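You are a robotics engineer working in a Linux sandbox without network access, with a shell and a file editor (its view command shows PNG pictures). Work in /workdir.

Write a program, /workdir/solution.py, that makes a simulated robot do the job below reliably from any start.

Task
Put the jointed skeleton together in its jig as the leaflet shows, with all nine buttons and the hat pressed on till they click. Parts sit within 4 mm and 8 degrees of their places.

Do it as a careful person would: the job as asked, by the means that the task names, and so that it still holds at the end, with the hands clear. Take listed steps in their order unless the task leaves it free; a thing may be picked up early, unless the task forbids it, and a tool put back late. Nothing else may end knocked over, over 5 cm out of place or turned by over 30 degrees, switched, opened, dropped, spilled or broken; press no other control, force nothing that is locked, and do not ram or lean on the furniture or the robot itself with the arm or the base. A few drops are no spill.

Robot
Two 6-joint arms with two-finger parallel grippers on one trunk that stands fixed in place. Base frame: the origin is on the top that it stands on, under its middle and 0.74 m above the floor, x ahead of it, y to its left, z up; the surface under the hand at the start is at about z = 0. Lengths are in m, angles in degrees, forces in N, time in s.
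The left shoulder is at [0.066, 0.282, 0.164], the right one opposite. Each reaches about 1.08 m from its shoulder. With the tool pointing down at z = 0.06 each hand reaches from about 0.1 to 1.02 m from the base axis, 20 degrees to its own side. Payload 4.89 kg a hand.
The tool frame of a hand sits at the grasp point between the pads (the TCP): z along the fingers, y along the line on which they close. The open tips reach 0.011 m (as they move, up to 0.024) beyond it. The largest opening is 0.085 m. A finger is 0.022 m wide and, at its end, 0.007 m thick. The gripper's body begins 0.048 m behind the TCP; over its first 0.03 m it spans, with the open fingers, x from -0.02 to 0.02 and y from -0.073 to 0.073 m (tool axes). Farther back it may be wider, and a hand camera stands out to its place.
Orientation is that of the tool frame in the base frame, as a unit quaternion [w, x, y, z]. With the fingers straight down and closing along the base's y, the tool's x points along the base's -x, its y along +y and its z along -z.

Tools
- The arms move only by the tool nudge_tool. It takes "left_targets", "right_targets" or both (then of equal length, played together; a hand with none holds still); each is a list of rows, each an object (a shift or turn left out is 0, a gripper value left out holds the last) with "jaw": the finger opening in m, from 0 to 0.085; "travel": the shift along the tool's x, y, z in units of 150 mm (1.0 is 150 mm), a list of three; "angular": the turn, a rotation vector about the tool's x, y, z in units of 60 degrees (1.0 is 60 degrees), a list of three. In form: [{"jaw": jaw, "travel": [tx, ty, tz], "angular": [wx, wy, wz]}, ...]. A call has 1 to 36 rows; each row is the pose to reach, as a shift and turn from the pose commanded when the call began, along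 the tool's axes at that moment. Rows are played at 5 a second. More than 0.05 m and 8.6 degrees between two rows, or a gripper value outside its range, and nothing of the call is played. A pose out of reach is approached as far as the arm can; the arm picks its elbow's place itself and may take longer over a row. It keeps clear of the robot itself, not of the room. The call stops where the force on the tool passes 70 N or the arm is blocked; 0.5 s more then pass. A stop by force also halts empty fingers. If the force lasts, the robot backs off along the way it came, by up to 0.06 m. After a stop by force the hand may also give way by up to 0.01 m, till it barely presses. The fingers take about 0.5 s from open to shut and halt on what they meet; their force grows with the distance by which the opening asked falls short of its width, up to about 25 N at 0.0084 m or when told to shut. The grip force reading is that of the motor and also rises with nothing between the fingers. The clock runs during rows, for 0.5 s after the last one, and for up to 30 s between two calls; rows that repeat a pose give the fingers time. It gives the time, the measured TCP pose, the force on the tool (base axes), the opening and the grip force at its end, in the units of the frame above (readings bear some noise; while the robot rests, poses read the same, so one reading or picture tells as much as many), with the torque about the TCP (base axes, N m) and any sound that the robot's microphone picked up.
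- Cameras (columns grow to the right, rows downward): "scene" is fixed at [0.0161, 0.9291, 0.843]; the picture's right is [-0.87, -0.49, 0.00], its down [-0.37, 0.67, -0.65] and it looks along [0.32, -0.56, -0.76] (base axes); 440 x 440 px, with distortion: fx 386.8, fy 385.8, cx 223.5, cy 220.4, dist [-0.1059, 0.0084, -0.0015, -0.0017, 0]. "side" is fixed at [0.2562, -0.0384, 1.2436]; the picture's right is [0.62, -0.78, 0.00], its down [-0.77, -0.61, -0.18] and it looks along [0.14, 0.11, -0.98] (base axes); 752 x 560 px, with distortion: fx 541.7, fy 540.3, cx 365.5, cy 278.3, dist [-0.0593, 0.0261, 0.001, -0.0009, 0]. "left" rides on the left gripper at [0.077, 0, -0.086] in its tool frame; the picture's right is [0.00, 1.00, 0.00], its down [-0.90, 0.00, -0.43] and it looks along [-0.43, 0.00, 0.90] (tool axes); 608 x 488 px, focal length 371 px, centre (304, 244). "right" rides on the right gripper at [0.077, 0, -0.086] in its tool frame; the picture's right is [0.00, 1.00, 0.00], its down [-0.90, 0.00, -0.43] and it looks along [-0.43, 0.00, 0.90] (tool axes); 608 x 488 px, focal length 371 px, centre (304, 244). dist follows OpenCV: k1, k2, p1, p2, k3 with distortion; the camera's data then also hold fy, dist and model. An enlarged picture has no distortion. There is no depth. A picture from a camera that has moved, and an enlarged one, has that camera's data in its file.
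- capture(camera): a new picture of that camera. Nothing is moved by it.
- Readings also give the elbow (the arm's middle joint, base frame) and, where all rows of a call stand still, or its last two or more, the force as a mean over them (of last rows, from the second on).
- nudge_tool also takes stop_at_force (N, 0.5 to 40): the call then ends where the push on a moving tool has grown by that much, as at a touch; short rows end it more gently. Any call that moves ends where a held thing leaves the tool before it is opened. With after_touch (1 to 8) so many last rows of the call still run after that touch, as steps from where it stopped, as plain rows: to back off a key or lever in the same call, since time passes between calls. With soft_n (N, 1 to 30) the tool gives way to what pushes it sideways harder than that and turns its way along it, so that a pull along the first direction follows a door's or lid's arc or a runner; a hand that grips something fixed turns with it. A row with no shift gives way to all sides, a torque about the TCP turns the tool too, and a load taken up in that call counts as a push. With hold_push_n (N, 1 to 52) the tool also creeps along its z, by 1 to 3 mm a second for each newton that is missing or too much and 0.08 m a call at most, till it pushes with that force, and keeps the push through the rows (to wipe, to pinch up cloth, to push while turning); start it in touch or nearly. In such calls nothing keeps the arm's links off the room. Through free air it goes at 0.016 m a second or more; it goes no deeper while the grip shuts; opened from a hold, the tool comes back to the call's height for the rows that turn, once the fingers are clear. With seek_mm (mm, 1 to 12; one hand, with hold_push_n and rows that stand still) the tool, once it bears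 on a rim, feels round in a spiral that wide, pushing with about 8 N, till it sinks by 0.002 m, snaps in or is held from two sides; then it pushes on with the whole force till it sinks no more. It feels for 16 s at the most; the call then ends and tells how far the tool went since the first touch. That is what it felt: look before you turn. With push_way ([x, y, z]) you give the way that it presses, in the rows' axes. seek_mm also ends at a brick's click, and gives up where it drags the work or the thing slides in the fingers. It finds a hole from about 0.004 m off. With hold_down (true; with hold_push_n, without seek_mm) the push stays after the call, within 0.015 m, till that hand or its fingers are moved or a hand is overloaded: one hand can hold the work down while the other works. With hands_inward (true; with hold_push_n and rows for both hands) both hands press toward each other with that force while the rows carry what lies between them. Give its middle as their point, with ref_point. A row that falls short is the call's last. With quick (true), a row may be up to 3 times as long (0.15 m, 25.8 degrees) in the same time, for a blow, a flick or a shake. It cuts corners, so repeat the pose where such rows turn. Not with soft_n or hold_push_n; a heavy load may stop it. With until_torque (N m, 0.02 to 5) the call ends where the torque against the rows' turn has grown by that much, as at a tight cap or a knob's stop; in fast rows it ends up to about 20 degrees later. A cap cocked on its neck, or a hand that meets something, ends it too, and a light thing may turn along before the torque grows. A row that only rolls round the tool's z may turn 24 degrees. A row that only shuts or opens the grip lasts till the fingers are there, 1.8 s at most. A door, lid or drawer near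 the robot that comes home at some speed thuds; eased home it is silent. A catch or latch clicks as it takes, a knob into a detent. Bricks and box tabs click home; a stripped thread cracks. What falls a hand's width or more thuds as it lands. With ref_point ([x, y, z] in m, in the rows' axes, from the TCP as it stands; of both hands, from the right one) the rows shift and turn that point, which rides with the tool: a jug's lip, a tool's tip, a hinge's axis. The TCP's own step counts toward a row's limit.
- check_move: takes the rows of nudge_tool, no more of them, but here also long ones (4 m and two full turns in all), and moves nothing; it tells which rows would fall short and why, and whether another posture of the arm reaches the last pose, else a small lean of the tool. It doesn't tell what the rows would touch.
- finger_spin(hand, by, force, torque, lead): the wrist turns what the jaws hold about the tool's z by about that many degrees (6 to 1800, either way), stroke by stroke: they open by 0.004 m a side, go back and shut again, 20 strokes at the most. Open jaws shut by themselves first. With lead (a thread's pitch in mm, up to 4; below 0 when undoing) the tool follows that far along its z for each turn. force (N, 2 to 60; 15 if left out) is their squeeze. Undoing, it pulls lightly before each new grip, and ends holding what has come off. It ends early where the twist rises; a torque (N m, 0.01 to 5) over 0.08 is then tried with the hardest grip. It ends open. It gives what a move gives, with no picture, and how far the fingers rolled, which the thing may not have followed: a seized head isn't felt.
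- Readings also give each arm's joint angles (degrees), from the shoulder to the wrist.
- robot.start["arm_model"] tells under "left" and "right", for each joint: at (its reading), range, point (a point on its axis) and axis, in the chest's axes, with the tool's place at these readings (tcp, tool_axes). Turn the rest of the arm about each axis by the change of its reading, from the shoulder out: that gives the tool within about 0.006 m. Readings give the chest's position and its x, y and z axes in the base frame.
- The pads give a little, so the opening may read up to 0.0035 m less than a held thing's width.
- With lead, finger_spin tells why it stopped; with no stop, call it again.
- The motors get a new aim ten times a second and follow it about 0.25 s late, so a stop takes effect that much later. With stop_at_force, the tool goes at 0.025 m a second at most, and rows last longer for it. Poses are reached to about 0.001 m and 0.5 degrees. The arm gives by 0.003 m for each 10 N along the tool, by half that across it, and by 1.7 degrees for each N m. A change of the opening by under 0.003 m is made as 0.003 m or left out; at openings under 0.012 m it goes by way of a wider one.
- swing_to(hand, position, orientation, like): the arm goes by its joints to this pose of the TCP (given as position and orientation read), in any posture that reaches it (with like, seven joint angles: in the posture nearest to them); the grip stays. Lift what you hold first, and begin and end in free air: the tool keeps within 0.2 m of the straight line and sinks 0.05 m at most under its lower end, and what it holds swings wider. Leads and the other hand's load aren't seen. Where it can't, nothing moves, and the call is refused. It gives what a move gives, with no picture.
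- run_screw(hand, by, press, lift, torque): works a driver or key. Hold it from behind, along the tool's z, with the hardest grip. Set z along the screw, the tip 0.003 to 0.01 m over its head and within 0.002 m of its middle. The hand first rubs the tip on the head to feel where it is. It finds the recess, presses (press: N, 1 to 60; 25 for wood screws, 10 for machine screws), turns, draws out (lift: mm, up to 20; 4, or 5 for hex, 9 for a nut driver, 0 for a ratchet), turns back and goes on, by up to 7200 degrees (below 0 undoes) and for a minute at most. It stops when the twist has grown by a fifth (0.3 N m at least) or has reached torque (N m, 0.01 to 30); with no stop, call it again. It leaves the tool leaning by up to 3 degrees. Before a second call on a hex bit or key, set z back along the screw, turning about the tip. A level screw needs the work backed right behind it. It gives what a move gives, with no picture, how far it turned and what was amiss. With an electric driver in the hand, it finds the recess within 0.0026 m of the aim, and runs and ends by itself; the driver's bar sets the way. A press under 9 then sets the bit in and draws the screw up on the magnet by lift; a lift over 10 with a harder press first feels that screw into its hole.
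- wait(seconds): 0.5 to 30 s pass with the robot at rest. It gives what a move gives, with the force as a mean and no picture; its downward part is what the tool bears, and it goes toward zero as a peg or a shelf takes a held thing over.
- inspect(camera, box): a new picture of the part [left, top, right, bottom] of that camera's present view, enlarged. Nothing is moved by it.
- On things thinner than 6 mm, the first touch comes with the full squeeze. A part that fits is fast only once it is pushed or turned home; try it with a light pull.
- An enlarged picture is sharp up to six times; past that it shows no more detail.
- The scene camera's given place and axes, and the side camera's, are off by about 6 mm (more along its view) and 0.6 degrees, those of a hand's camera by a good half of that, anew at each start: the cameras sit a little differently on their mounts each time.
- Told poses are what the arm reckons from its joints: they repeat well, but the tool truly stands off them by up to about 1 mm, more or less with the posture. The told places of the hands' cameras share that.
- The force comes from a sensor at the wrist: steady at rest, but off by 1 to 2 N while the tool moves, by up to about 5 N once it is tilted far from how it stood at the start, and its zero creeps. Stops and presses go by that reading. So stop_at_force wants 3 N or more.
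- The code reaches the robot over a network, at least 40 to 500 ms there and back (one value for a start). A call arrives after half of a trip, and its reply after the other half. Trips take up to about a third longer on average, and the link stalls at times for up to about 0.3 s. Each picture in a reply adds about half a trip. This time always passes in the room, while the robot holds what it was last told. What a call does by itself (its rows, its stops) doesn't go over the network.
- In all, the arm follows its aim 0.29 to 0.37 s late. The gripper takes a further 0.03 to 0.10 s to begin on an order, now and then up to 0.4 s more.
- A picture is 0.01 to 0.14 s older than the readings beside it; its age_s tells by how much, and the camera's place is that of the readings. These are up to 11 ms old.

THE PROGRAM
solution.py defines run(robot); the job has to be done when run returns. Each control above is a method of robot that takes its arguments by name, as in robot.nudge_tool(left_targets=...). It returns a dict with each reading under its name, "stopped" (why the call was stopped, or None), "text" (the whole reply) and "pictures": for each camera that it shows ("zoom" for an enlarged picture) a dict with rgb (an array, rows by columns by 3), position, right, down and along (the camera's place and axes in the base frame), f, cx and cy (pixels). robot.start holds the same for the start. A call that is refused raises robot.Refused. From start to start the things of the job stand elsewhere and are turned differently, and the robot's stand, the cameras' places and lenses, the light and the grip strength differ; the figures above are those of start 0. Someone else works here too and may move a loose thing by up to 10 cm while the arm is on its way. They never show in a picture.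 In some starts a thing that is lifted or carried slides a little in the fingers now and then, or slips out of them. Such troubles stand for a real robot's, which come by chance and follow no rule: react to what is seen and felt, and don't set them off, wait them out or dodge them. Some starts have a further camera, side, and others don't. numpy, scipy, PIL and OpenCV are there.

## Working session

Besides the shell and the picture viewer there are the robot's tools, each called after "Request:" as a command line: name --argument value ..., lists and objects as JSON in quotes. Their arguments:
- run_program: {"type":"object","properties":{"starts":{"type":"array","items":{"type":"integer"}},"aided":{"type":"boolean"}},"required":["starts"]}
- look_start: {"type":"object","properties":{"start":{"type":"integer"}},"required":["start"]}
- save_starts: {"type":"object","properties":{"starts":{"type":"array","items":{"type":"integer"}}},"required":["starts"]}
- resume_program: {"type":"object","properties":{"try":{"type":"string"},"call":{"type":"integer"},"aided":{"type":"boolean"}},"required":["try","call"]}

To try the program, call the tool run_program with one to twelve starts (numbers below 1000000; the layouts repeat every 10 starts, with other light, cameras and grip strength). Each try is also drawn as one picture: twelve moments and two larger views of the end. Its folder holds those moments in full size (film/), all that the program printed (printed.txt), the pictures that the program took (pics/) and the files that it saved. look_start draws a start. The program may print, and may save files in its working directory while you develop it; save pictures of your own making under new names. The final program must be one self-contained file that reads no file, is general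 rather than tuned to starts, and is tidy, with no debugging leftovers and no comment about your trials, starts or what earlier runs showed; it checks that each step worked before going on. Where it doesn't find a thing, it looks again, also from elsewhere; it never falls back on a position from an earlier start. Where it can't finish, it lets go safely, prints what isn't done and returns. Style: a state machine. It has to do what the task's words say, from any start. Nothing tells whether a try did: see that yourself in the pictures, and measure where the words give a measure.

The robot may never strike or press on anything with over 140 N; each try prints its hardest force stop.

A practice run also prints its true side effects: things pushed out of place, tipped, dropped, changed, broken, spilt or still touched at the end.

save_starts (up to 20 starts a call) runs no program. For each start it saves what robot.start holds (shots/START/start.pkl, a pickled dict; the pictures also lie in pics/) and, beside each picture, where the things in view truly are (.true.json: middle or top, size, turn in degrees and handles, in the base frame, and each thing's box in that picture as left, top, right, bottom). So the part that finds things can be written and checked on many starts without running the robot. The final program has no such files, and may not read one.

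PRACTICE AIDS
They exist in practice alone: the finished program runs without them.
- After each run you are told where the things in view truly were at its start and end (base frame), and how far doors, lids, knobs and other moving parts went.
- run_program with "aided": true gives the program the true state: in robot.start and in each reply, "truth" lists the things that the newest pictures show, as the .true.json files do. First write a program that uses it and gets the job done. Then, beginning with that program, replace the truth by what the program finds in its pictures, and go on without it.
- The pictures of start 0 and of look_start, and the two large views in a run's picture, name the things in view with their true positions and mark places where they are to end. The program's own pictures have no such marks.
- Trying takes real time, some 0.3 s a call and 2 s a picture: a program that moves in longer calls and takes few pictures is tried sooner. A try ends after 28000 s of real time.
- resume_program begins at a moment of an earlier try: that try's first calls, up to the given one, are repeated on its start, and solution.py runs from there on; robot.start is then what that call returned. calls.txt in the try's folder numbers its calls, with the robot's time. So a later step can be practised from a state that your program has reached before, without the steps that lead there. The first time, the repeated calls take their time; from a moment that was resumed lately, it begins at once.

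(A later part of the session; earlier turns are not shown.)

```bash
cd /workdir; wc -l src/*.py; cat src/60_job.py
```

```text
   92 src/00_head.py
  171 src/10_parts.py
  240 src/20_vision.py
  159 src/30_model.py
  138 src/40_arm.py
   64 src/50_grips.py
  132 src/55_table.py
  488 src/60_job.py
 1484 total


# ---------------------------------------------------------------- the job

def view(x, y, z, yaw, pitch=0):
    return flat(x, y, z, yaw) @ turn("y", pitch) @ DOWN


def mirrored(side, pose):
    mirror = mirror_of(side)
    return pose * mirror * mirror[:, None]


JIG_SEARCH = [view(0.36, y, 0.42, 0, 15) for y in (0.05, -0.2, 0.25)]
JIG_VIEWS = [(90, -90, 0.34, 0), (50, -60, 0.13, 0), (0, -60, 0.14, 90), (10, -130, 0.14, -90), (-50, -120, 0.13, 180),
             (-40, -80, 0.3, 180)]                        # u, v, height and yaw, from the jig's origin
OVERVIEWS = [(0, -115, 0.24, 0), (0, -115, 0.24, 180)]
SURVEY = [view(0.2, 0.17, 0.36, -140, 10), view(0.5, 0.53, 0.38, 0, 5), view(0.36, 0.46, 0.38, 165, 5)]
SECOND_SURVEY = [view(0.58, 0.3, 0.38, 45, 5), view(0.4, 0.64, 0.3, 10, 10), view(0.27, 0.66, 0.3, 150, 0),
                 view(0.26, 0.16, 0.32, -160, 5), view(0.56, 0.05, 0.38, 0, 10), view(0.36, 0.2, 0.34, 20, 10)]
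LOOK, CARRY = 0.06, 0.048                                 # heights for a look at a part, and of a carried part
DETOUR = 8                                                # the cost of setting a part aside to take it anew
TRIES = 24                                                # fresh starts and setbacks, for each step


@dataclass(eq=False)
class Plan:
    thing: Thing
    arm: Arm
    grip: Grip
    idle: np.ndarray                                      # the posture in which the other arm waits
    offers: int                                           # how often the part may be offered to its seat; 0: only set aside
    cost: float

    @property
    def tool(self):
        return self.thing.pose @ self.grip.hold

    @property
    def descent(self):
        return [raised(self.tool, height) for height in np.linspace(LOOK, 0, 6)]


def lift_from(pose):
    """How far a part is lifted from a pose to be carried."""
    return max(CARRY - pose[2, 3], 0.026)


def tightness(spare):
    """The cost of having only so much room to spare."""
    return np.interp(spare, (0, 3 * MM, AMPLE), (20, 10, 0), left=np.inf)


class Job:
    """The state machine. Each state is a method that returns the next state, or None at the end."""

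    def __init__(self, robot):
        self.robot = robot
        self.arms = {side: Arm(robot, side) for side in ("left", "right")}
        self.arm = self.arms["left"]                      # the one at work
        self.room, self.table = Room(), Table()
        self.step = self.plan = None
        self.hold = None                                  # the tool's pose in the frame of the part that it holds
        self.seat = self.goal = None                      # where that part is to go: as noted, and as the hand sees it
        self.lost_at = None                               # where a part was last known to be
        self.measured_for = None                          # the kind of part for which the pegs have been measured
        self.tries, self.misses = Counter(), Counter()    # by step
        self.failures = Counter()                         # by step, arm and grip

    def run(self):
        state = self.begin
        while state:
            try:
                state = state()
            except (Setback, self.robot.Refused) as setback:
                print(f"{self.step or 'Setting up'}: {setback}")
                if state == self.finish:
                    break
                state = self.finish if not self.may_try() else self.make_room if isinstance(setback, Cramped) else self.recover
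        missing = [step for step in STEPS if step not in self.table.fitted]
        print(f"Not done: {', '.join(missing)}." if missing else "The skeleton is put together.")

    def may_try(self):
        self.tries[self.step] += 1 if self.step else TRIES // 4
        return self.tries[self.step] < TRIES

    @property
    def shape(self):
        return STEPS[self.step]

    @property
    def load(self):
        """The held part as balls in the tool's frame."""
        if self.hold is None:
            return None
        shape = self.plan.thing.shape
        centres = apply(inverse(self.hold), shape.rim[::20] - (0, 0, shape.height / 2))
        return np.c_[centres, np.full(len(centres), 0.012)]

    # ------------------------------------------------------------ getting about

    def other(self, arm):
        return self.arms[opposite(arm.side)]

    def travel(self, arm, pose, opening=None, then=()):
        """Takes a hand to a pose, if the robot allows a way there and on through further poses. Tells whether it does."""
        for poses in self.room.routes(arm.side, arm.posture, posture_of(arm.side, pose), self.other(arm).posture, self.load):
            if arm.allows([*poses, *then]):
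                arm.follow(poses, opening)
                return True
            if then and arm.allows(poses):
                break
        return False

    def rest(self, arm, posture=RESTS[0]):
        there = np.abs((arm.posture - posture) / (2, 0.01, 0.01, 3, 3, 3)).max() < 1
        return there or self.travel(arm, Figure(arm.side, posture).tool[0])

    def clear_way(self, arm, idle=RESTS[0]):
        """Sends the other arm to wait in a posture. If this arm stands in its way, it draws back first."""
        return self.rest(self.other(arm), idle) or self.rest(arm) and self.rest(self.other(arm), idle)

    def spare(self, arm, tools, idle=RESTS[0], load=None):
        """The least clearance over each series of tool poses (the last axis of poses)."""
        postures = posture_of(arm.side, tools.reshape(-1, 4, 4))
        return self.room.clearance(arm.side, postures, idle, load).reshape(tools.shape[:-2]).min(-1)

    # ------------------------------------------------------------ looking

    def look_from(self, arm, pose):
        """A picture from a pose, or None if the hand can't get there."""
        if self.spare(arm, pose[None]) < 0 or not self.clear_way(arm) or not self.travel(arm, pose, 0.085):
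            return None
        self.arm = arm
        return arm.picture()

    def over_jig(self, u, v, height, yaw):
        return view(*apply(self.table.jig, (u * MM, v * MM, 0))[:2], height, yaw)

    def views_over(self, arm, place):
        """A low and a high pose from which a hand can see a place, as far as there is room for them."""
        away = place[:2] - BASE[:2] * mirror_of(arm.side)[:2]
        x, y = place[:2] + away * (np.clip(np.linalg.norm(away), 0.3, 0.8) / np.linalg.norm(away) - 1)
        for height, yaws in ((0.2, (0, 45, -45, 90, -90)), (0.3, (180, 135, -135, 90, -90))):
            poses = [view(x, y, height, yaw_of(arm.aim @ DOWN) + yaw) for yaw in yaws]
            yield from [pose for pose in poses if self.spare(arm, pose[None]) > AMPLE / 2][:1]

    def beside_leaflet(self, picture):
        return picture.behind(self.room.leaflet, LEAFLET.solids)

    def look_round(self, arm, pose, shapes=KIT):
        """Notes what can be seen from a pose. Enlarged pictures are exposed anew, so they show what glare hides."""
        picture = self.look_from(arm, pose)
        if picture is None:
            return None
        picture = self.beside_leaflet(picture)
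        self.table.note(picture, shapes)
        glare = picture.behind_things([self.table.plate]).glare()
        for _ in range(6):
            density = cv2.blur(np.float32(glare), (130, 130), borderType=cv2.BORDER_CONSTANT)
            _, most, _, (column, row) = cv2.minMaxLoc(cv2.GaussianBlur(density, (0, 0), 10))
            if most < 0.08:
                break
            self.table.note(self.beside_leaflet(arm.enlarge(column, row, 95)), shapes)
            glare[max(row - 60, 0):row + 60, max(column - 75, 0):column + 75] = 0
        return picture

    def look_for_part(self, arm, pose):
        """Tells whether one more part for the present step can be seen from a pose."""
        known = len(self.table.lying(self.shape))
        picture = self.look_round(arm, pose, [self.shape])
        if picture and len(self.table.lying(self.shape)) <= known:
            self.table.note_stray(picture, self.shape)
        return len(self.table.lying(self.shape)) > known

    # ------------------------------------------------------------ planning

    def plans_for(self, thing):
        """The ways to take a thing."""
        grips = GRIPS[thing.shape]
        holds = np.array([grip.hold for grip in grips])
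        tools = thing.pose @ holds
        series = np.stack([raised(tools, height) for height in (0, LOOK / 3, LOOK)], 1)
        costs = np.interp(self.table.crowding(thing, grips) / MM, (-12, -1, 3), (80, 8, 0)) + [grip.cost for grip in grips]
        fits = np.array([grip.direct for grip in grips])
        seated = np.array(self.table.seats(self.step))[None] @ holds[fits][:, None]
        seated = np.stack([seated, raised(seated, CARRY)], 2)
        plans = []
        for arm in self.arms.values():
            postures = posture_of(arm.side, tools)
            effort = np.abs(postures[:, 5]) / 200 + postures[:, 1] + (arm is not self.arm)
            effort += [3 * self.failures[self.step, arm, grip] for grip in grips]
            best = np.full(len(grips), np.inf)
            for rank, idle in enumerate(RESTS):
                spare, onward = self.spare(arm, series, idle), np.full(len(grips), np.inf)
                if thing.upside_down:
                    onward[fits] = 0
                elif spare.max() > 0 and not thing.askew:
                    onward[fits] = tightness(self.spare(arm, seated, idle).max(1)) / 2
                total = costs + effort + 0.5 * rank + tightness(spare) + np.minimum(onward, DETOUR)
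                plans += [Plan(thing, arm, grips[i], idle, 3 * (onward[i] < DETOUR), total[i]) for i in np.flatnonzero(total < best)]
                best = np.minimum(best, total)
                if best.min() < 3 or spare.max() < -0.5:
                    break
        return plans

    # ------------------------------------------------------------ the states

    def begin(self):
        for arm in self.arms.values():
            arm.follow(arm.line(shift(0, 0, max(0.36 - arm.pose[2, 3], 0)) @ arm.aim, 0.03))
        return self.find_jig

    def find_jig(self):
        for arm in self.arms.values():
            for pose in JIG_SEARCH:
                picture = self.look_from(arm, mirrored(arm.side, pose))
                for thing in distinct(picture.search([JIG], freedom=LOOSE)) if picture else []:
                    self.table.jig = levelled(thing.pose)
                    return self.survey
        raise Setback("the jig isn't to be seen")

    def survey(self):
        """Each hand in turn calibrates its camera on the jig and looks over its side of the table."""
        edges = []
        for arm in self.arms.values():
            pictures = []
            for place in JIG_VIEWS:
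                picture = self.look_from(arm, self.over_jig(*place))
                pictures += [picture] if picture else []
                if picture and self.room.leaflet is None:
                    self.room.leaflet = next((thing.pose for thing in distinct(picture.search([LEAFLET], freedom=LOOSE))), None)
            if len(pictures) < 4 or self.room.leaflet is None:
                raise Setback("the jig or the leaflet isn't seen from enough sides")
            arm.correction, jig, match = calibrate(pictures, self.table.jig)
            if match < 0.8:
                raise Setback("the pictures of the jig don't agree")
            self.table.jig = levelled(jig)
            self.room.leaflet = levelled(pictures[0].fit(LEAFLET, self.room.leaflet, LOOSE, 8 * MM).pose)
            for picture in (pictures[0], pictures[-1]):
                self.table.note(self.beside_leaflet(picture))
            pictures = [self.look_round(arm, mirrored(arm.side, pose)) for pose in SURVEY]
            edges += [picture.table_edge() for picture in pictures if picture]
        self.room.wall = min(filter(None, edges), default=self.room.wall)
        for arm in (self.arm, self.other(self.arm)):
            for pose in SECOND_SURVEY:
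                if not self.table.complete:
                    self.look_round(arm, mirrored(arm.side, pose))
        return self.choose

    def choose(self):
        """Takes up the next step of the leaflet, and brings a hand over a part for it."""
        self.plan = None
        self.step = next((step for step in STEPS if step not in self.table.fitted), None)
        if self.step is None or not self.may_try():
            return self.finish
        if self.step not in SLOTS and self.measured_for is not self.shape:
            return self.measure
        plans = [plan for thing in self.table.lying(self.shape) for plan in self.plans_for(thing)]
        for plan in sorted(plans, key=lambda plan: (not plan.thing.askew, plan.cost))[:60]:
            if self.clear_way(plan.arm, plan.idle) and self.travel(plan.arm, plan.descent[0], plan.grip.opening, plan.descent):
                self.plan, self.arm = plan, plan.arm
                return self.approach
        return self.search

    def measure(self):
        """Measures the fitted bones against each other, and so their pegs."""
        self.measured_for = self.shape
        for arm in (self.arm, self.other(self.arm)):
            for place in OVERVIEWS:
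                picture = self.look_from(arm, self.over_jig(*place))
                if picture:
                    self.table.remeasure(picture)
                    return self.choose
        return self.choose

    def search(self):
        """Looks from further places until a part for the step shows."""
        for arm in (self.arm, self.other(self.arm)):
            poses = [self.over_jig(*place) for place in OVERVIEWS] + [mirrored(arm.side, pose) for pose in SURVEY + SECOND_SURVEY]
            if any(self.look_for_part(arm, pose) for pose in poses):
                return self.choose
        print(f"{self.step}: no part for it is found within reach")
        return self.finish

    def look_nearby(self):
        """Looks for a part that has been moved or has slipped, from over its last place."""
        place, self.lost_at = self.lost_at, None
        for arm in (self.arm, self.other(self.arm)):
            poses = list(self.views_over(arm, place))
            if any(self.look_for_part(arm, pose) for pose in poses) or len(poses) > 1:
                break
        return self.choose

    def approach(self):
        """Looks closely whether the part still lies as noted, and just how."""
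        thing = self.plan.thing
        picture = self.arm.picture(thing.middle, thing.shape.radius + 0.03)
        level = picture.fit(thing.shape, levelled(thing.pose), LEVEL, 5 * MM)
        askew = picture.fit(thing.shape, thing.pose, ASKEW, 6 * MM)
        before = thing.shape, thing.askew
        thing.askew = askew.match > level.match + 0.15 or thing.askew and askew.pose[2, 3] > 4 * MM
        seen = askew if thing.askew else level
        if seen.match < 0.65 or seen.share < 0.3:
            self.table.loose.remove(thing)
            self.lost_at = thing.middle
            raise Setback("the part is no longer where it was")
        if thing.shape is BUTTON:
            seen.pose = flat(*seen.pose[:3, 3], yaw_of(thing.pose))
        if self.shape is FOREARM:
            thing.shape = BACKS[FOREARM] if picture.shows_back(seen) else FOREARM
        if thing.upside_down:
            seen, thing.askew = askew, True
        thing.pose = seen.pose if thing.askew else levelled(seen.pose)
        return self.grasp if (thing.shape, thing.askew) == before and self.arm.allows(self.plan.descent) else self.choose

    def grasp(self):
        arm, plan, tool = self.arm, self.plan, self.plan.tool
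        doubt = 3 * MM if plan.thing.askew else 0
        arm.settle(raised(tool, self.shape.height + 3 * MM + doubt))
        arm.feel(deeper(tool, doubt), 6, 2.5 * MM)
        self.lost_at = plan.thing.middle
        if arm.short_of(tool) > 3 * MM + doubt:
            raise Setback("the fingers met something on the way down")
        arm.grip(0)
        if not -4.5 * MM < arm.opening - plan.grip.width < 2 * MM:
            self.table.loose.remove(plan.thing)
            raise Setback("the fingers didn't close on the part")
        along, _, depth = (inverse(tool) @ arm.pose)[:3, 3]
        self.hold, self.lost_at = plan.grip.hold @ shift(along, 0, depth), None
        self.table.take(plan.thing)
        arm.retreat(lift_from(plan.thing.pose))
        return self.set_aside if not plan.offers else self.turn_over if plan.thing.upside_down else self.carry

    def turn_over(self):
        """Stands a bone that lay upside down on its end, tilted past upright, and lets it tip onto its back."""
        arm = self.arm
        self.plan.offers = 0
        standing = pivot_on_end(self.shape, 70) @ shift(0, 0, PLATE) @ turn("y", 180) @ self.hold
        arm.follow(arm.line(shift(0, 0, 0.08) @ arm.aim, 0.02))
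        for things in self.table.free_spots(self.shape, arm.pose):
            tools = np.array([thing.pose for thing in things]) @ standing
            series = np.stack([shift(0, 0, 0.06) @ tools, tools], 1)
            spare = self.spare(arm, series, self.plan.idle, self.load)
            best = np.argmax(spare)
            if spare[best] > 0.7 * AMPLE and self.travel(arm, series[best, 0], then=[tools[best]]):
                arm.play(arm.line(shift(0, 0, -5 * MM) @ tools[best], 3 * MM), stop_at_force=3)
                arm.grip(0.05)
                self.hold, self.lost_at = None, things[best].middle
                arm.follow(arm.line(shift(0, 0, 0.08) @ arm.aim, 0.02))
                return self.look_nearby
        return self.set_aside

    def set_aside(self):
        """Lays the held part on a free spot, from which it can be taken in a grip that suits the jig."""
        arm = self.arm
        self.plan.offers = 0
        for roomy in (True, False):
            for things in self.table.free_spots(self.plan.thing.shape, arm.pose @ inverse(self.hold)):
                tools = np.array([thing.pose for thing in things]) @ self.hold
                series = np.stack([raised(tools, CARRY), tools], 1)
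                costs = tightness(self.spare(arm, series, self.plan.idle, self.load))
                best = np.argmin(costs + np.abs(posture_of(arm.side, tools)[:, 5] - arm.posture[5]) / 400)
                if costs[best] == np.inf or roomy and not any(plan.cost < DETOUR for plan in self.plans_for(things[best])):
                    continue
                if self.travel(arm, series[best, 0], then=[tools[best]]):
                    arm.follow(arm.line(raised(tools[best], 0.02), 0.015))
                    arm.feel(deeper(tools[best], 8 * MM), 3, 2.5 * MM)
                    self.table.loose.append(things[best])
                    self.release()
                    return self.choose
        print(f"{self.step}: there is no free spot on the table")
        return self.finish

    def release(self):
        self.arm.grip(self.arm.opening + 2 * PLAY)
        self.hold = None
        self.arm.retreat(LOOK, 0.025)

    def carry(self):
        """Takes the part over its seat."""
        arm, seats = self.arm, self.table.seats(self.step)
        self.plan.offers -= 1
        tools = np.array(seats) @ self.hold
        series = np.stack([raised(tools, lift_from(seats[0])), tools], 1)
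        costs = tightness(self.spare(arm, series, self.plan.idle, self.load))
        for i in np.argsort(costs + np.abs(posture_of(arm.side, tools)[:, 5] - arm.posture[5]) / 40):
            if costs[i] < np.inf and self.travel(arm, series[i, 0], then=[tools[i]]):
                self.seat = seats[i]
                return self.sight
        self.plan.offers = 0
        raise Setback("there is no clear way to the jig")

    def sight(self):
        """Measures how the part lies in the fingers, and where its seat is."""
        arm, shape = self.arm, self.shape
        picture = arm.picture()
        freedom = np.array([2, 2, 0.3, 1, 1, 0.1] if shape is BUTTON else [3, 3, 0.4, 8, 8, 20]) * MM
        fit = picture.fit_or_askew if shape.tint == "pale" else picture.fit
        held = fit(shape, arm.pose @ inverse(self.hold), freedom, 3 * MM)
        picky = self.tries[self.step] < 3                 # later on, a new grip would hardly be better
        if held.match < (0.65 if picky else 0.3) or tilt_of(held.pose) > (2 if picky and self.step not in SLOTS else 6):
            self.plan.offers = 0
            raise Setback("the part doesn't lie right in the fingers")
        self.hold = inverse(held.pose) @ arm.pose
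        self.goal = self.table.offset(picture.behind_things([held])) @ self.seat
        return self.insert

    def insert(self):
        """Lowers the part onto its seat. After several misses, it tries a little to this side and to that."""
        arm, snaps = self.arm, self.shape in (BUTTON, HAT)
        misses = self.misses[self.step]
        tool = shift(*MM * (misses > 1) * COMPASS[68 * misses % len(COMPASS)], 0) @ self.goal @ self.hold
        arm.clicked = False
        arm.settle(raised(tool, 0.011 if self.step in SLOTS else 0.009 if snaps else 0.017))
        arm.feel(deeper(tool, 2 * MM), 7)
        if arm.short_of(tool) > 3 * MM and not (snaps and arm.clicked):
            self.misses[self.step] += 1
            raise Setback("the part doesn't go down on its seat")
        if snaps and not arm.clicked:
            arm.feel(deeper(tool, 7 * MM), 25)
        self.release()
        return self.press if snaps and not arm.clicked else self.check

    def press(self):
        """Presses a part that hasn't clicked yet with the tips of the shut fingers."""
        arm = self.arm
        top = self.goal @ shift(0, 0, 11 * MM if self.shape is BUTTON else PLATE)
        tool = view(*top[:2, 3], top[2, 3] + tip_at(0), yaw_of(arm.aim @ DOWN))
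        arm.grip(0)
        arm.settle(raised(tool, 0.01))
        arm.feel(deeper(tool, 0.013), 40)
        arm.retreat(LOOK, 0.025)
        arm.grip(self.plan.grip.opening)
        return self.check

    def check(self):
        """Looks whether the part lies in its seat, and notes just how."""
        shape, picture = self.shape, self.arm.picture()
        offset = self.table.offset(picture.behind(self.seat, shape.solids))
        free = picture.fit(shape, offset @ self.seat, np.array([3, 3, 2, 30, 30, 50]) * MM, 3 * MM)
        pose = inverse(offset) @ picture.fit(shape, offset @ self.seat, SEATED, 3 * MM).pose
        there = free.match > 0.6 and distance(pose, self.seat) < 3 * MM and tilt_of(free.pose) < 3
        if not there and not (self.arm.clicked and shape in (BUTTON, HAT)):
            self.lost_at = self.seat[:3, 3]
            raise Setback("the part isn't in its place")
        self.table.fitted[self.step] = Thing(shape, levelled(pose, self.seat[2, 3]) if there else self.seat)
        return self.choose

    def make_room(self):
        """Sends the other arm as far out of the way as it goes."""
        if self.rest(self.other(self.arm), RESTS[-1]) and self.plan:
            self.plan.idle = RESTS[-1]
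        return self.recover

    def recover(self):
        """Gets the hand clear after a setback. A part that is still held is offered again or laid down, a lost one looked for."""
        arm, plan = self.arm, self.plan
        if self.step is None:
            return self.begin
        if plan is None:
            return self.choose
        self.failures[self.step, arm, plan.grip] += 1
        if self.hold is not None:
            self.measured_for = None
            arm.grip(0)
            part = arm.pose @ inverse(self.hold)
            if arm.opening > plan.grip.width / 2:
                arm.retreat(max(CARRY - part[2, 3], 0))
                return self.carry if plan.offers else self.set_aside
            self.hold, self.lost_at = None, apply(part, self.shape.middle)
        self.plan = None
        if arm.pose[2, 3] < 0.075:
            arm.grip(max(arm.opening + PLAY, plan.grip.opening))
            arm.retreat(LOOK)
        return self.choose if self.lost_at is None else self.look_nearby

    def finish(self):
        """Lets go of what may still be held, and takes both hands clear."""
        if self.hold is not None:
            self.arm.feel(raised(self.arm.aim, -(self.arm.pose @ inverse(self.hold))[2, 3]), 4)
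            self.release()
        for arm in (self.arm, self.other(self.arm)):
            self.rest(arm)


def run(robot):
    Job(robot).run()
```

```bash
cd /workdir; cat src/55_table.py
```

```text
# ---------------------------------------------------------------- what lies on the table

class Table:
    """What is known of the jig, the parts that lie about and the parts that are fitted."""

    def __init__(self):
        self.jig = None
        self.loose = []
        self.fitted = {}                                  # by their steps
        self.vacated = []                                 # parts as they lay before they were taken
        self.extent = np.zeros(len(COMPASS))              # how far the table is known to reach, in each direction

    @property
    def plate(self):
        return Thing(JIG_PLATE, self.jig)

    def lying(self, shape):
        return [thing for thing in self.loose if thing.shape in (shape, BACKS.get(shape))]

    @property
    def complete(self):
        shapes = Counter(thing.shape for thing in [*self.loose, *self.fitted.values()])
        return all(shapes[shape] >= count for shape, count in KIT.items())

    def note(self, picture, shapes=KIT):
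        """Adds the things that a picture shows lying flat on the table."""
        found = picture.behind_things(self.fitted.values()).search(shapes)
        self.loose = distinct([thing for thing in found if self.plate.gap(thing.outline).min() > -4 * MM] + self.loose)
        for thing in (self.plate, *self.loose):
            self.extent = np.maximum(self.extent, thing.extent)

    def note_stray(self, picture, shape):
        """Adds a part that has come to lie on the jig, askew on something else, or upside down."""
        alike = [thing for thing in self.loose if thing.shape.tint == shape.tint or thing.shape is HAT]
        picture = picture.behind_things([*self.fitted.values(), *alike])
        shapes = [shape, BACKS[shape]] if shape in BACKS else [shape]
        found = [thing for floor in (0.005, 0.015, 0.025) for thing in picture.search(shapes, floor, ASKEW, 0.7)]
        found = distinct([thing for thing in found if self.believable(picture, thing)])
        self.loose += [replace(thing, askew=True) for thing in found[:1]]

    def believable(self, picture, thing):
        """Tells a stray part from a print on the jig, and from other things of a like outline."""
        if not -3 * MM < thing.middle[2] - thing.shape.height < 0.04 or thing.upside_down and tilt_of(thing.pose) < 6:
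            return False
        inside = apply(thing.pose, thing.shape.rim - 3 * MM * thing.shape.normals)
        off_print = picture.behind(self.jig, JIG.solids).shows(inside[None]).mean() > 0.4
        return picture.has_colour(thing) or thing.shape is not BUTTON and thing.trust > 0.9 and off_print

    def take(self, thing):
        self.loose.remove(thing)
        if not thing.askew:
            self.vacated.append(thing)

    def sights(self, picture):
        """What a picture may show of the prints and the fitted bones, each with what lies above it masked."""
        sights = []
        things = [*self.fitted.values(), *(Thing(shape, self.jig) for name, shape in PRINTS.items() if name not in self.fitted)]
        for layer in (3, 2, 1, 0):
            level = [thing for thing in things if round(thing.pose[2, 3] / PLATE) == layer]
            sights += [(picture, thing) for thing in level if layer < 3]
            picture = picture.behind_things(level)
        return sights

    def offset(self, picture):
        """Where the assembly is in a picture, as a motion from where it is noted."""
        motion, match, _ = align(self.sights(picture), np.array([1, 1, 0.4, 1, 1, 4]) * MM, 2.5 * MM)
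        return motion if match > 0.5 else np.eye(4)

    def remeasure(self, picture):
        """Notes anew just where each fitted bone lies. One that has come out of its slot counts as loose again."""
        offset = self.offset(picture)
        linked = {JOINTS[joint][0] for link in LINKS if link in self.fitted for joint in LINKS[link][1:]}
        unlinked = {self.fitted[name]: name for name in SLOTS if name not in linked}
        for masked, thing in self.sights(picture):
            seen = masked.fit_or_askew(thing.shape, offset @ thing.pose, SEATED, 2.5 * MM)
            if seen.askew and seen.trust > 0.85 and thing in unlinked:
                del self.fitted[unlinked[thing]]
                self.loose.append(seen)
            elif seen.trust > 0.7 and not seen.askew:
                thing.pose = levelled(inverse(offset) @ seen.pose, thing.pose[2, 3])

    def peg(self, joint):
        part, index = JOINTS[joint]
        return apply(self.fitted[part].pose, self.fitted[part].shape.pegs[index])[:2]

    def seats(self, step):
        """The poses, all as good as each other, in which a step's part is to end."""
        if step in SLOTS:
            return [self.jig @ SLOTS[step][1]]
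        if step in LINKS:
            upper, lower = (self.peg(joint) for joint in LINKS[step][1:])
            yaw = np.degrees(np.arctan2(*(upper - lower)[::-1]))
            return [flat(*(upper + lower) / 2, JIG_TOP + PLATE, yaw + side) for side in (90, -90)]
        if step == "skull":
            head = apply(self.jig, (0, 0.049, 0))[:2] - self.peg("neck")
            return [flat(*self.peg("neck"), JIG_TOP + PLATE, np.degrees(np.arctan2(head[1], head[0])) - 90)]
        if step == "hat":
            return [self.fitted["skull"].pose @ shift(*SKULL.pegs[0, :2], PLATE)]
        return [flat(*self.peg(step.removesuffix(" button")), JIG_TOP + 2.05 * PLATE, yaw) for yaw in range(0, 360, 30)]

    def crowding(self, thing, grips):
        """How far the open fingers stay from everything else, for each grip."""
        points = apply(thing.pose, np.array([grip.fingers for grip in grips]))
        gaps = np.minimum(points[..., 2] + 2 * MM, 0.02)
        for other in [*self.loose, *self.fitted.values(), self.plate]:
            if other is not thing and other.gap(thing.middle) < thing.shape.radius + 0.06:
                over = points[..., 2] - other.pose[2, 3] - other.shape.height
                gaps = np.minimum(gaps, np.maximum(other.gap(points), over + 2 * MM))
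        return gaps.min(1)

    def has_room(self, things, margin):
        """Those of some things at one place that lie within what is known of the table, and clear of all else."""
        middle, radius = things[0].middle, things[0].shape.radius
        others = [other for other in (self.plate, *self.loose) if other.gap(middle) < radius + margin]
        return [thing for thing in things if (thing.extent < self.extent + radius / 3).all()
                and all(other.gap(thing.outline).min() > margin for other in others)]

    def free_spots(self, shape, near):
        """For each open place on the table, the nearest first, the ways in which a part can lie there."""
        places = [(x, y) for x in np.arange(0.2, 0.62, 0.03) for y in np.arange(-0.6, 0.61, 0.03)
                  if np.hypot(x - BASE[0], abs(y) - BASE[1]) > 0.24]
        centred = shift(*-shape.middle[:2], 0) @ shape.rest
        for margin in (0.03, 0.016):
            for x, y in sorted(places, key=lambda place: np.linalg.norm(place - near[:2, 3])):
                things = [Thing(shape, flat(x, y, 0, yaw_of(near) + yaw) @ centred) for yaw in range(0, 360, 45)]
                if things := self.has_room(things, margin):
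                    yield things
        for thing in self.vacated:
            if thing.shape is shape and self.has_room([thing], 2 * MM):
                yield [replace(thing)]
```

```bash
cd /workdir; cat src/00_head.py src/10_parts.py
```

```text
"""Assembles the jointed skeleton in its jig, in the order of the leaflet.

Lengths are in metres (the drawings of the parts in millimetres), angles in degrees, and a pose is a
4 x 4 matrix in the base frame.
"""
from collections import Counter
from copy import copy
from dataclasses import dataclass, replace

import cv2
import numpy as np
from scipy.spatial.transform import Rotation

MM = 0.001


# ---------------------------------------------------------------- geometry

def turn(axis, angle):
    """Pose (or stack of poses) turned about the x, y or z axis."""
    angle = np.radians(angle)
    i, j = {"x": (1, 2), "y": (2, 0), "z": (0, 1)}[axis]
    pose = np.broadcast_to(np.eye(4), np.shape(angle) + (4, 4)).copy()
    pose[..., i, i] = pose[..., j, j] = np.cos(angle)
    pose[..., j, i] = np.sin(angle)
    pose[..., i, j] = -np.sin(angle)
    return pose


def shift(x, y, z):
    pose = np.eye(4)
    pose[:3, 3] = x, y, z
    return pose


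def flat(x, y, z, yaw):
    """Pose of something that lies level."""
    return shift(x, y, z) @ turn("z", yaw)


def twist(step):
    """Pose from a shift and a rotation vector in radians."""
    pose = shift(*step[:3])
    pose[:3, :3] = Rotation.from_rotvec(step[3:6]).as_matrix()
    return pose


def untwist(pose):
    return np.r_[pose[:3, 3], Rotation.from_matrix(pose[:3, :3]).as_rotvec()]


def inverse(pose):
    return np.linalg.inv(pose)


def apply(pose, points):
    return np.asarray(points) @ pose[:3, :3].T + pose[:3, 3]


def yaw_of(pose):
    return np.degrees(np.arctan2(pose[1, 0], pose[0, 0]))


def levelled(pose, z=0.0):
    return flat(*pose[:2, 3], z, yaw_of(pose))


def tilt_of(pose):
    return np.degrees(np.arccos(np.clip(pose[2, 2], -1, 1)))


def angle_between(a, b):
    return np.degrees(np.linalg.norm(untwist(inverse(a) @ b)[3:]))


def distance(a, b):
    """Horizontal distance of two poses."""
    return np.linalg.norm(a[:2, 3] - b[:2, 3])


def wrap(angle):
    return (angle + 180) % 360 - 180


def segment_distance(points, start, end):
    way = end - start
    part = ((points - start) * way).sum(-1) / np.maximum((way * way).sum(-1), 1e-12)
    return np.linalg.norm(points - start - np.clip(part, 0, 1)[..., None] * way, axis=-1)


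DOWN = turn("y", 180)



# ---------------------------------------------------------------- the parts

PLATE, PEG_TOP, JIG_TOP = 8 * MM, 22 * MM, 8.9 * MM
COMPASS = turn("z", np.arange(0, 360, 2.0))[:, :2, 0]


def pair(u, v, radius):
    return [(u, v, radius), (-u, v, radius)]


class Shape:
    """A flat part, drawn as a union of convex hulls of circles (u, v, radius), with its origin on its underside."""

    def __init__(self, name, hulls, tint="pale", height=PLATE, pegs=(), peg_top=PEG_TOP, symmetry=1, printed=False,
                 lean=np.eye(4)):
        self.name, self.tint, self.height, self.symmetry = name, tint, height, symmetry
        self.wall = 0 if printed else height
        self.rest = np.eye(4)                             # how it lies on the table
        self.hulls = [np.array(hull, float) * MM for hull in hulls]
        self.bounds = [(hull[:, :2] @ COMPASS.T + hull[:, 2:]).max(0) for hull in self.hulls]
        self.pegs = np.array([(u * MM, v * MM, peg_top) for u, v in pegs]).reshape(-1, 3)
        self.top = peg_top if pegs else height
        rims = [self.rim_of(hull) for hull in self.hulls]
        self.solids = [prism(points[::2], 0, height) for points, _ in rims]
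        self.solids += [prism(peg[:2] + 3.2 * MM * COMPASS[::20], height, peg_top) for peg in self.pegs]
        points, normals = (np.concatenate(column) for column in zip(*rims))
        outer = np.sort(self.hull_gaps(points), 0)[1:].min(0, initial=1.0) > 0.6 * MM
        outer &= points[:, 0] * lean[2, 0] < 0.08        # of a leaning board only the foot is looked for
        self.rim = apply(lean, np.c_[points[outer], np.full(outer.sum(), height)])
        self.normals = apply(lean, np.c_[normals[outer], np.zeros(outer.sum())])
        self.tangents = np.cross(self.normals, lean[:3, 2])
        self.level = self.rim[:, 2] < height + 0.01
        self.middle = (self.rim[self.level].min(0) + self.rim[self.level].max(0)) / 2
        self.radius = np.linalg.norm(self.rim[self.level] - self.middle, axis=1).max()

    @staticmethod
    def rim_of(hull):
        """Points a millimetre apart round a hull, and their outward normals."""
        farthest = hull[(hull[:, :2] @ COMPASS.T + hull[:, 2:]).argmax(0)]
        corners = farthest[:, :2] + farthest[:, 2:] * COMPASS
        corners = np.r_[corners, corners[:1]]
        run = np.r_[0, np.cumsum(np.linalg.norm(np.diff(corners, axis=0), axis=1))]
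        steps = np.linspace(0, run[-1], round(run[-1] / MM), endpoint=False)
        points = np.stack([np.interp(steps, run, corners[:, i]) for i in (0, 1)], 1)
        along = np.roll(points, -1, 0) - np.roll(points, 1, 0)
        return points, along[:, ::-1] * (1, -1) / np.linalg.norm(along, axis=1, keepdims=True)

    def hull_gaps(self, points):
        reach = points[..., :2] @ COMPASS.T
        return np.array([(reach - bound).max(-1) for bound in self.bounds])

    def gap(self, points):
        """How far points of the part's own frame lie outside its outline (below 0: inside)."""
        return self.hull_gaps(points).min(0)


def prism(points, low, high):
    return np.concatenate([np.c_[points, np.full(len(points), z)] for z in (low, high)])


def link_bone(name, length):
    ends = [[(0, length / 2, 11)], [(0, -length / 2, 11)]]
    return Shape(name, ends + [[(0, length / 2, 6.85), (0, -length / 2, 6.85)]], symmetry=2)


def shin_bone(name, toe):
    return Shape(name, [[(0, 0, 11)], [(0, 0, 6.8), (0, -67, 6.8)], [(0, -69, 9), (toe, -73, 5.5)]], pegs=[(0, 0)])


def pivot_on_end(bone, angle):
    """A bone's pose when its peg's end is lifted while the other end stays on the table."""
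    end = shift(0, bone.rim[:, 1].min(), 0)
    return end @ turn("x", angle) @ inverse(end)


def back_of(bone):
    """The same bone as it lies upside down, propped up by its peg."""
    back = Shape(f"back of the {bone.name}", [hull * (-1, 1, 1) / MM for hull in bone.hulls])
    back.rest = pivot_on_end(back, 10)
    return back


RIB_CAGE = Shape(
    "rib cage",
    [[(0, 0, 11)], [(46, -22, 11)], [(-46, -22, 11)], [(0, -8, 8), (0, -120, 8)],
     pair(37, -21, 6) + pair(34.6, -57.4, 6) + pair(16, -71, 13), pair(28, -127, 11) + pair(23, -116, 6) + [(0, -132, 10)]],
    pegs=[(0, 0), (46, -22), (-46, -22), (28, -127), (-28, -127)])
FOREARM = Shape(
    "forearm",
    [[(0, 0, 11)], [(0, 0, 6.8), (0, -55, 6.8)], [(0, -60, 11.5)], [(0, -79, 3.5), (0, -60, 5)]]
    + [[(14.1 * s, -72.6, 3.1), (8.1 * s, -60.5, 3.1)] for s in (1, -1)]
    + [[(6.9 * s, -77.6, 3.3), (4 * s, -60.5, 5)] for s in (1, -1)],
    pegs=[(0, 0)])
LEFT_SHIN, RIGHT_SHIN = shin_bone("left shin", -26), shin_bone("right shin", 26)
UPPER_ARM, THIGH = link_bone("upper arm", 66), link_bone("thigh", 82)
SKULL = Shape("skull", [[(0, 0, 11)], [(0, 0, 7), (0, 20, 7)], [(0, 50, 27)] + pair(7.7, 23.1, 8.3)],
              pegs=[(0, 68)], peg_top=14 * MM)
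HAT = Shape("hat", [pair(24, -2, 4.2), pair(15, 2, 0.1) + pair(16.9, 29.9, 0.1)], tint="purple")
BUTTON = Shape("button", [[(0, 0, 8)]], tint="orange", height=9.3 * MM, symmetry=360)
KIT = {RIB_CAGE: 1, FOREARM: 2, LEFT_SHIN: 1, RIGHT_SHIN: 1, UPPER_ARM: 2, THIGH: 2, SKULL: 1, BUTTON: 9, HAT: 1}
BACKS = {bone: back_of(bone) for bone in (FOREARM, LEFT_SHIN, RIGHT_SHIN)}      # the narrow ones can roll over in a fall


def slot(u, v, yaw):
    return flat(u * MM, v * MM, JIG_TOP, yaw)


SLOTS = {                                               # the places printed on the jig; sides as the leaflet shows them
    "rib cage": (RIB_CAGE, slot(0, 0, 0)),
    "left forearm": (FOREARM, slot(-95, -66.3, -8)), "right forearm": (FOREARM, slot(95, -66.3, 14)),
    "left shin": (LEFT_SHIN, slot(-52, -205.4, 6)), "right shin": (RIGHT_SHIN, slot(52, -205.4, -6))}
JOINTS = {                                              # the part that bears a joint's peg, and which of its pegs
    "neck": ("rib cage", 0), "left shoulder": ("rib cage", 2), "right shoulder": ("rib cage", 1),
    "left elbow": ("left forearm", 0), "right elbow": ("right forearm", 0),
    "left hip": ("rib cage", 4), "right hip": ("rib cage", 3),
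    "left knee": ("left shin", 0), "right knee": ("right shin", 0)}
LINKS = {f"{side} {shape.name}": (shape, f"{side} {upper}", f"{side} {lower}")
         for shape, upper, lower in ((UPPER_ARM, "shoulder", "elbow"), (THIGH, "hip", "knee")) for side in ("left", "right")}
STEPS = {**{name: entry[0] for name, entry in (SLOTS | LINKS).items()}, "skull": SKULL,
         **{f"{joint} button": BUTTON for joint in JOINTS}, "hat": HAT}


def jig_print(*names):
    hulls = [np.c_[apply(SLOTS[name][1], hull * (1, 1, 0))[:, :2], hull[:, 2]] for name in names for hull in SLOTS[name][0].hulls]
    return Shape("jig", [hull / MM for hull in hulls], height=JIG_TOP, printed=True)


JIG, PRINTS = jig_print(*SLOTS), {name: jig_print(name) for name in SLOTS}
JIG_PLATE = Shape("jig's plate", [pair(135, 125, 0.5) + pair(135, -313, 0.5)], height=JIG_TOP)

LEAFLET_WIDTH, LEAFLET_HEIGHT, LEAFLET_SLOPE = 0.426, 0.305, 60
LEAFLET = Shape("leaflet", [[(x / MM, y / MM, 0.1) for x in (0, LEAFLET_HEIGHT) for y in (-LEAFLET_WIDTH / 2, LEAFLET_WIDTH / 2)]],
                height=2 * MM, printed=True, lean=turn("y", -LEAFLET_SLOPE))
LEAFLET.solids = [np.r_[apply(turn("y", -LEAFLET_SLOPE), LEAFLET.solids[0]), LEAFLET.solids[0] * (0.62, 1, 1)]]


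@dataclass(eq=False)
class Thing:
    shape: Shape
    pose: np.ndarray
    match: float = 1.0                                  # how much of its outline in view a picture confirmed
    share: float = 1.0                                  # how much of its outline was in view
    askew: bool = False                                 # it doesn't lie flat on the table

    @property
    def trust(self):
        return self.match * self.share ** 0.4

    @property
    def upside_down(self):
        return self.shape in BACKS.values()

    @property
    def middle(self):
        return apply(self.pose, self.shape.middle)

    def gap(self, points):
        return self.shape.gap(apply(inverse(self.pose), points))

    def overlaps(self, other):
        return (self.gap(other.outline) < MM).mean() > 0.25

    @property
    def outline(self):
        return apply(self.pose, self.shape.rim[::4])

    @property
    def extent(self):
        return (self.outline[:, :2] @ COMPASS.T).max(0)
```

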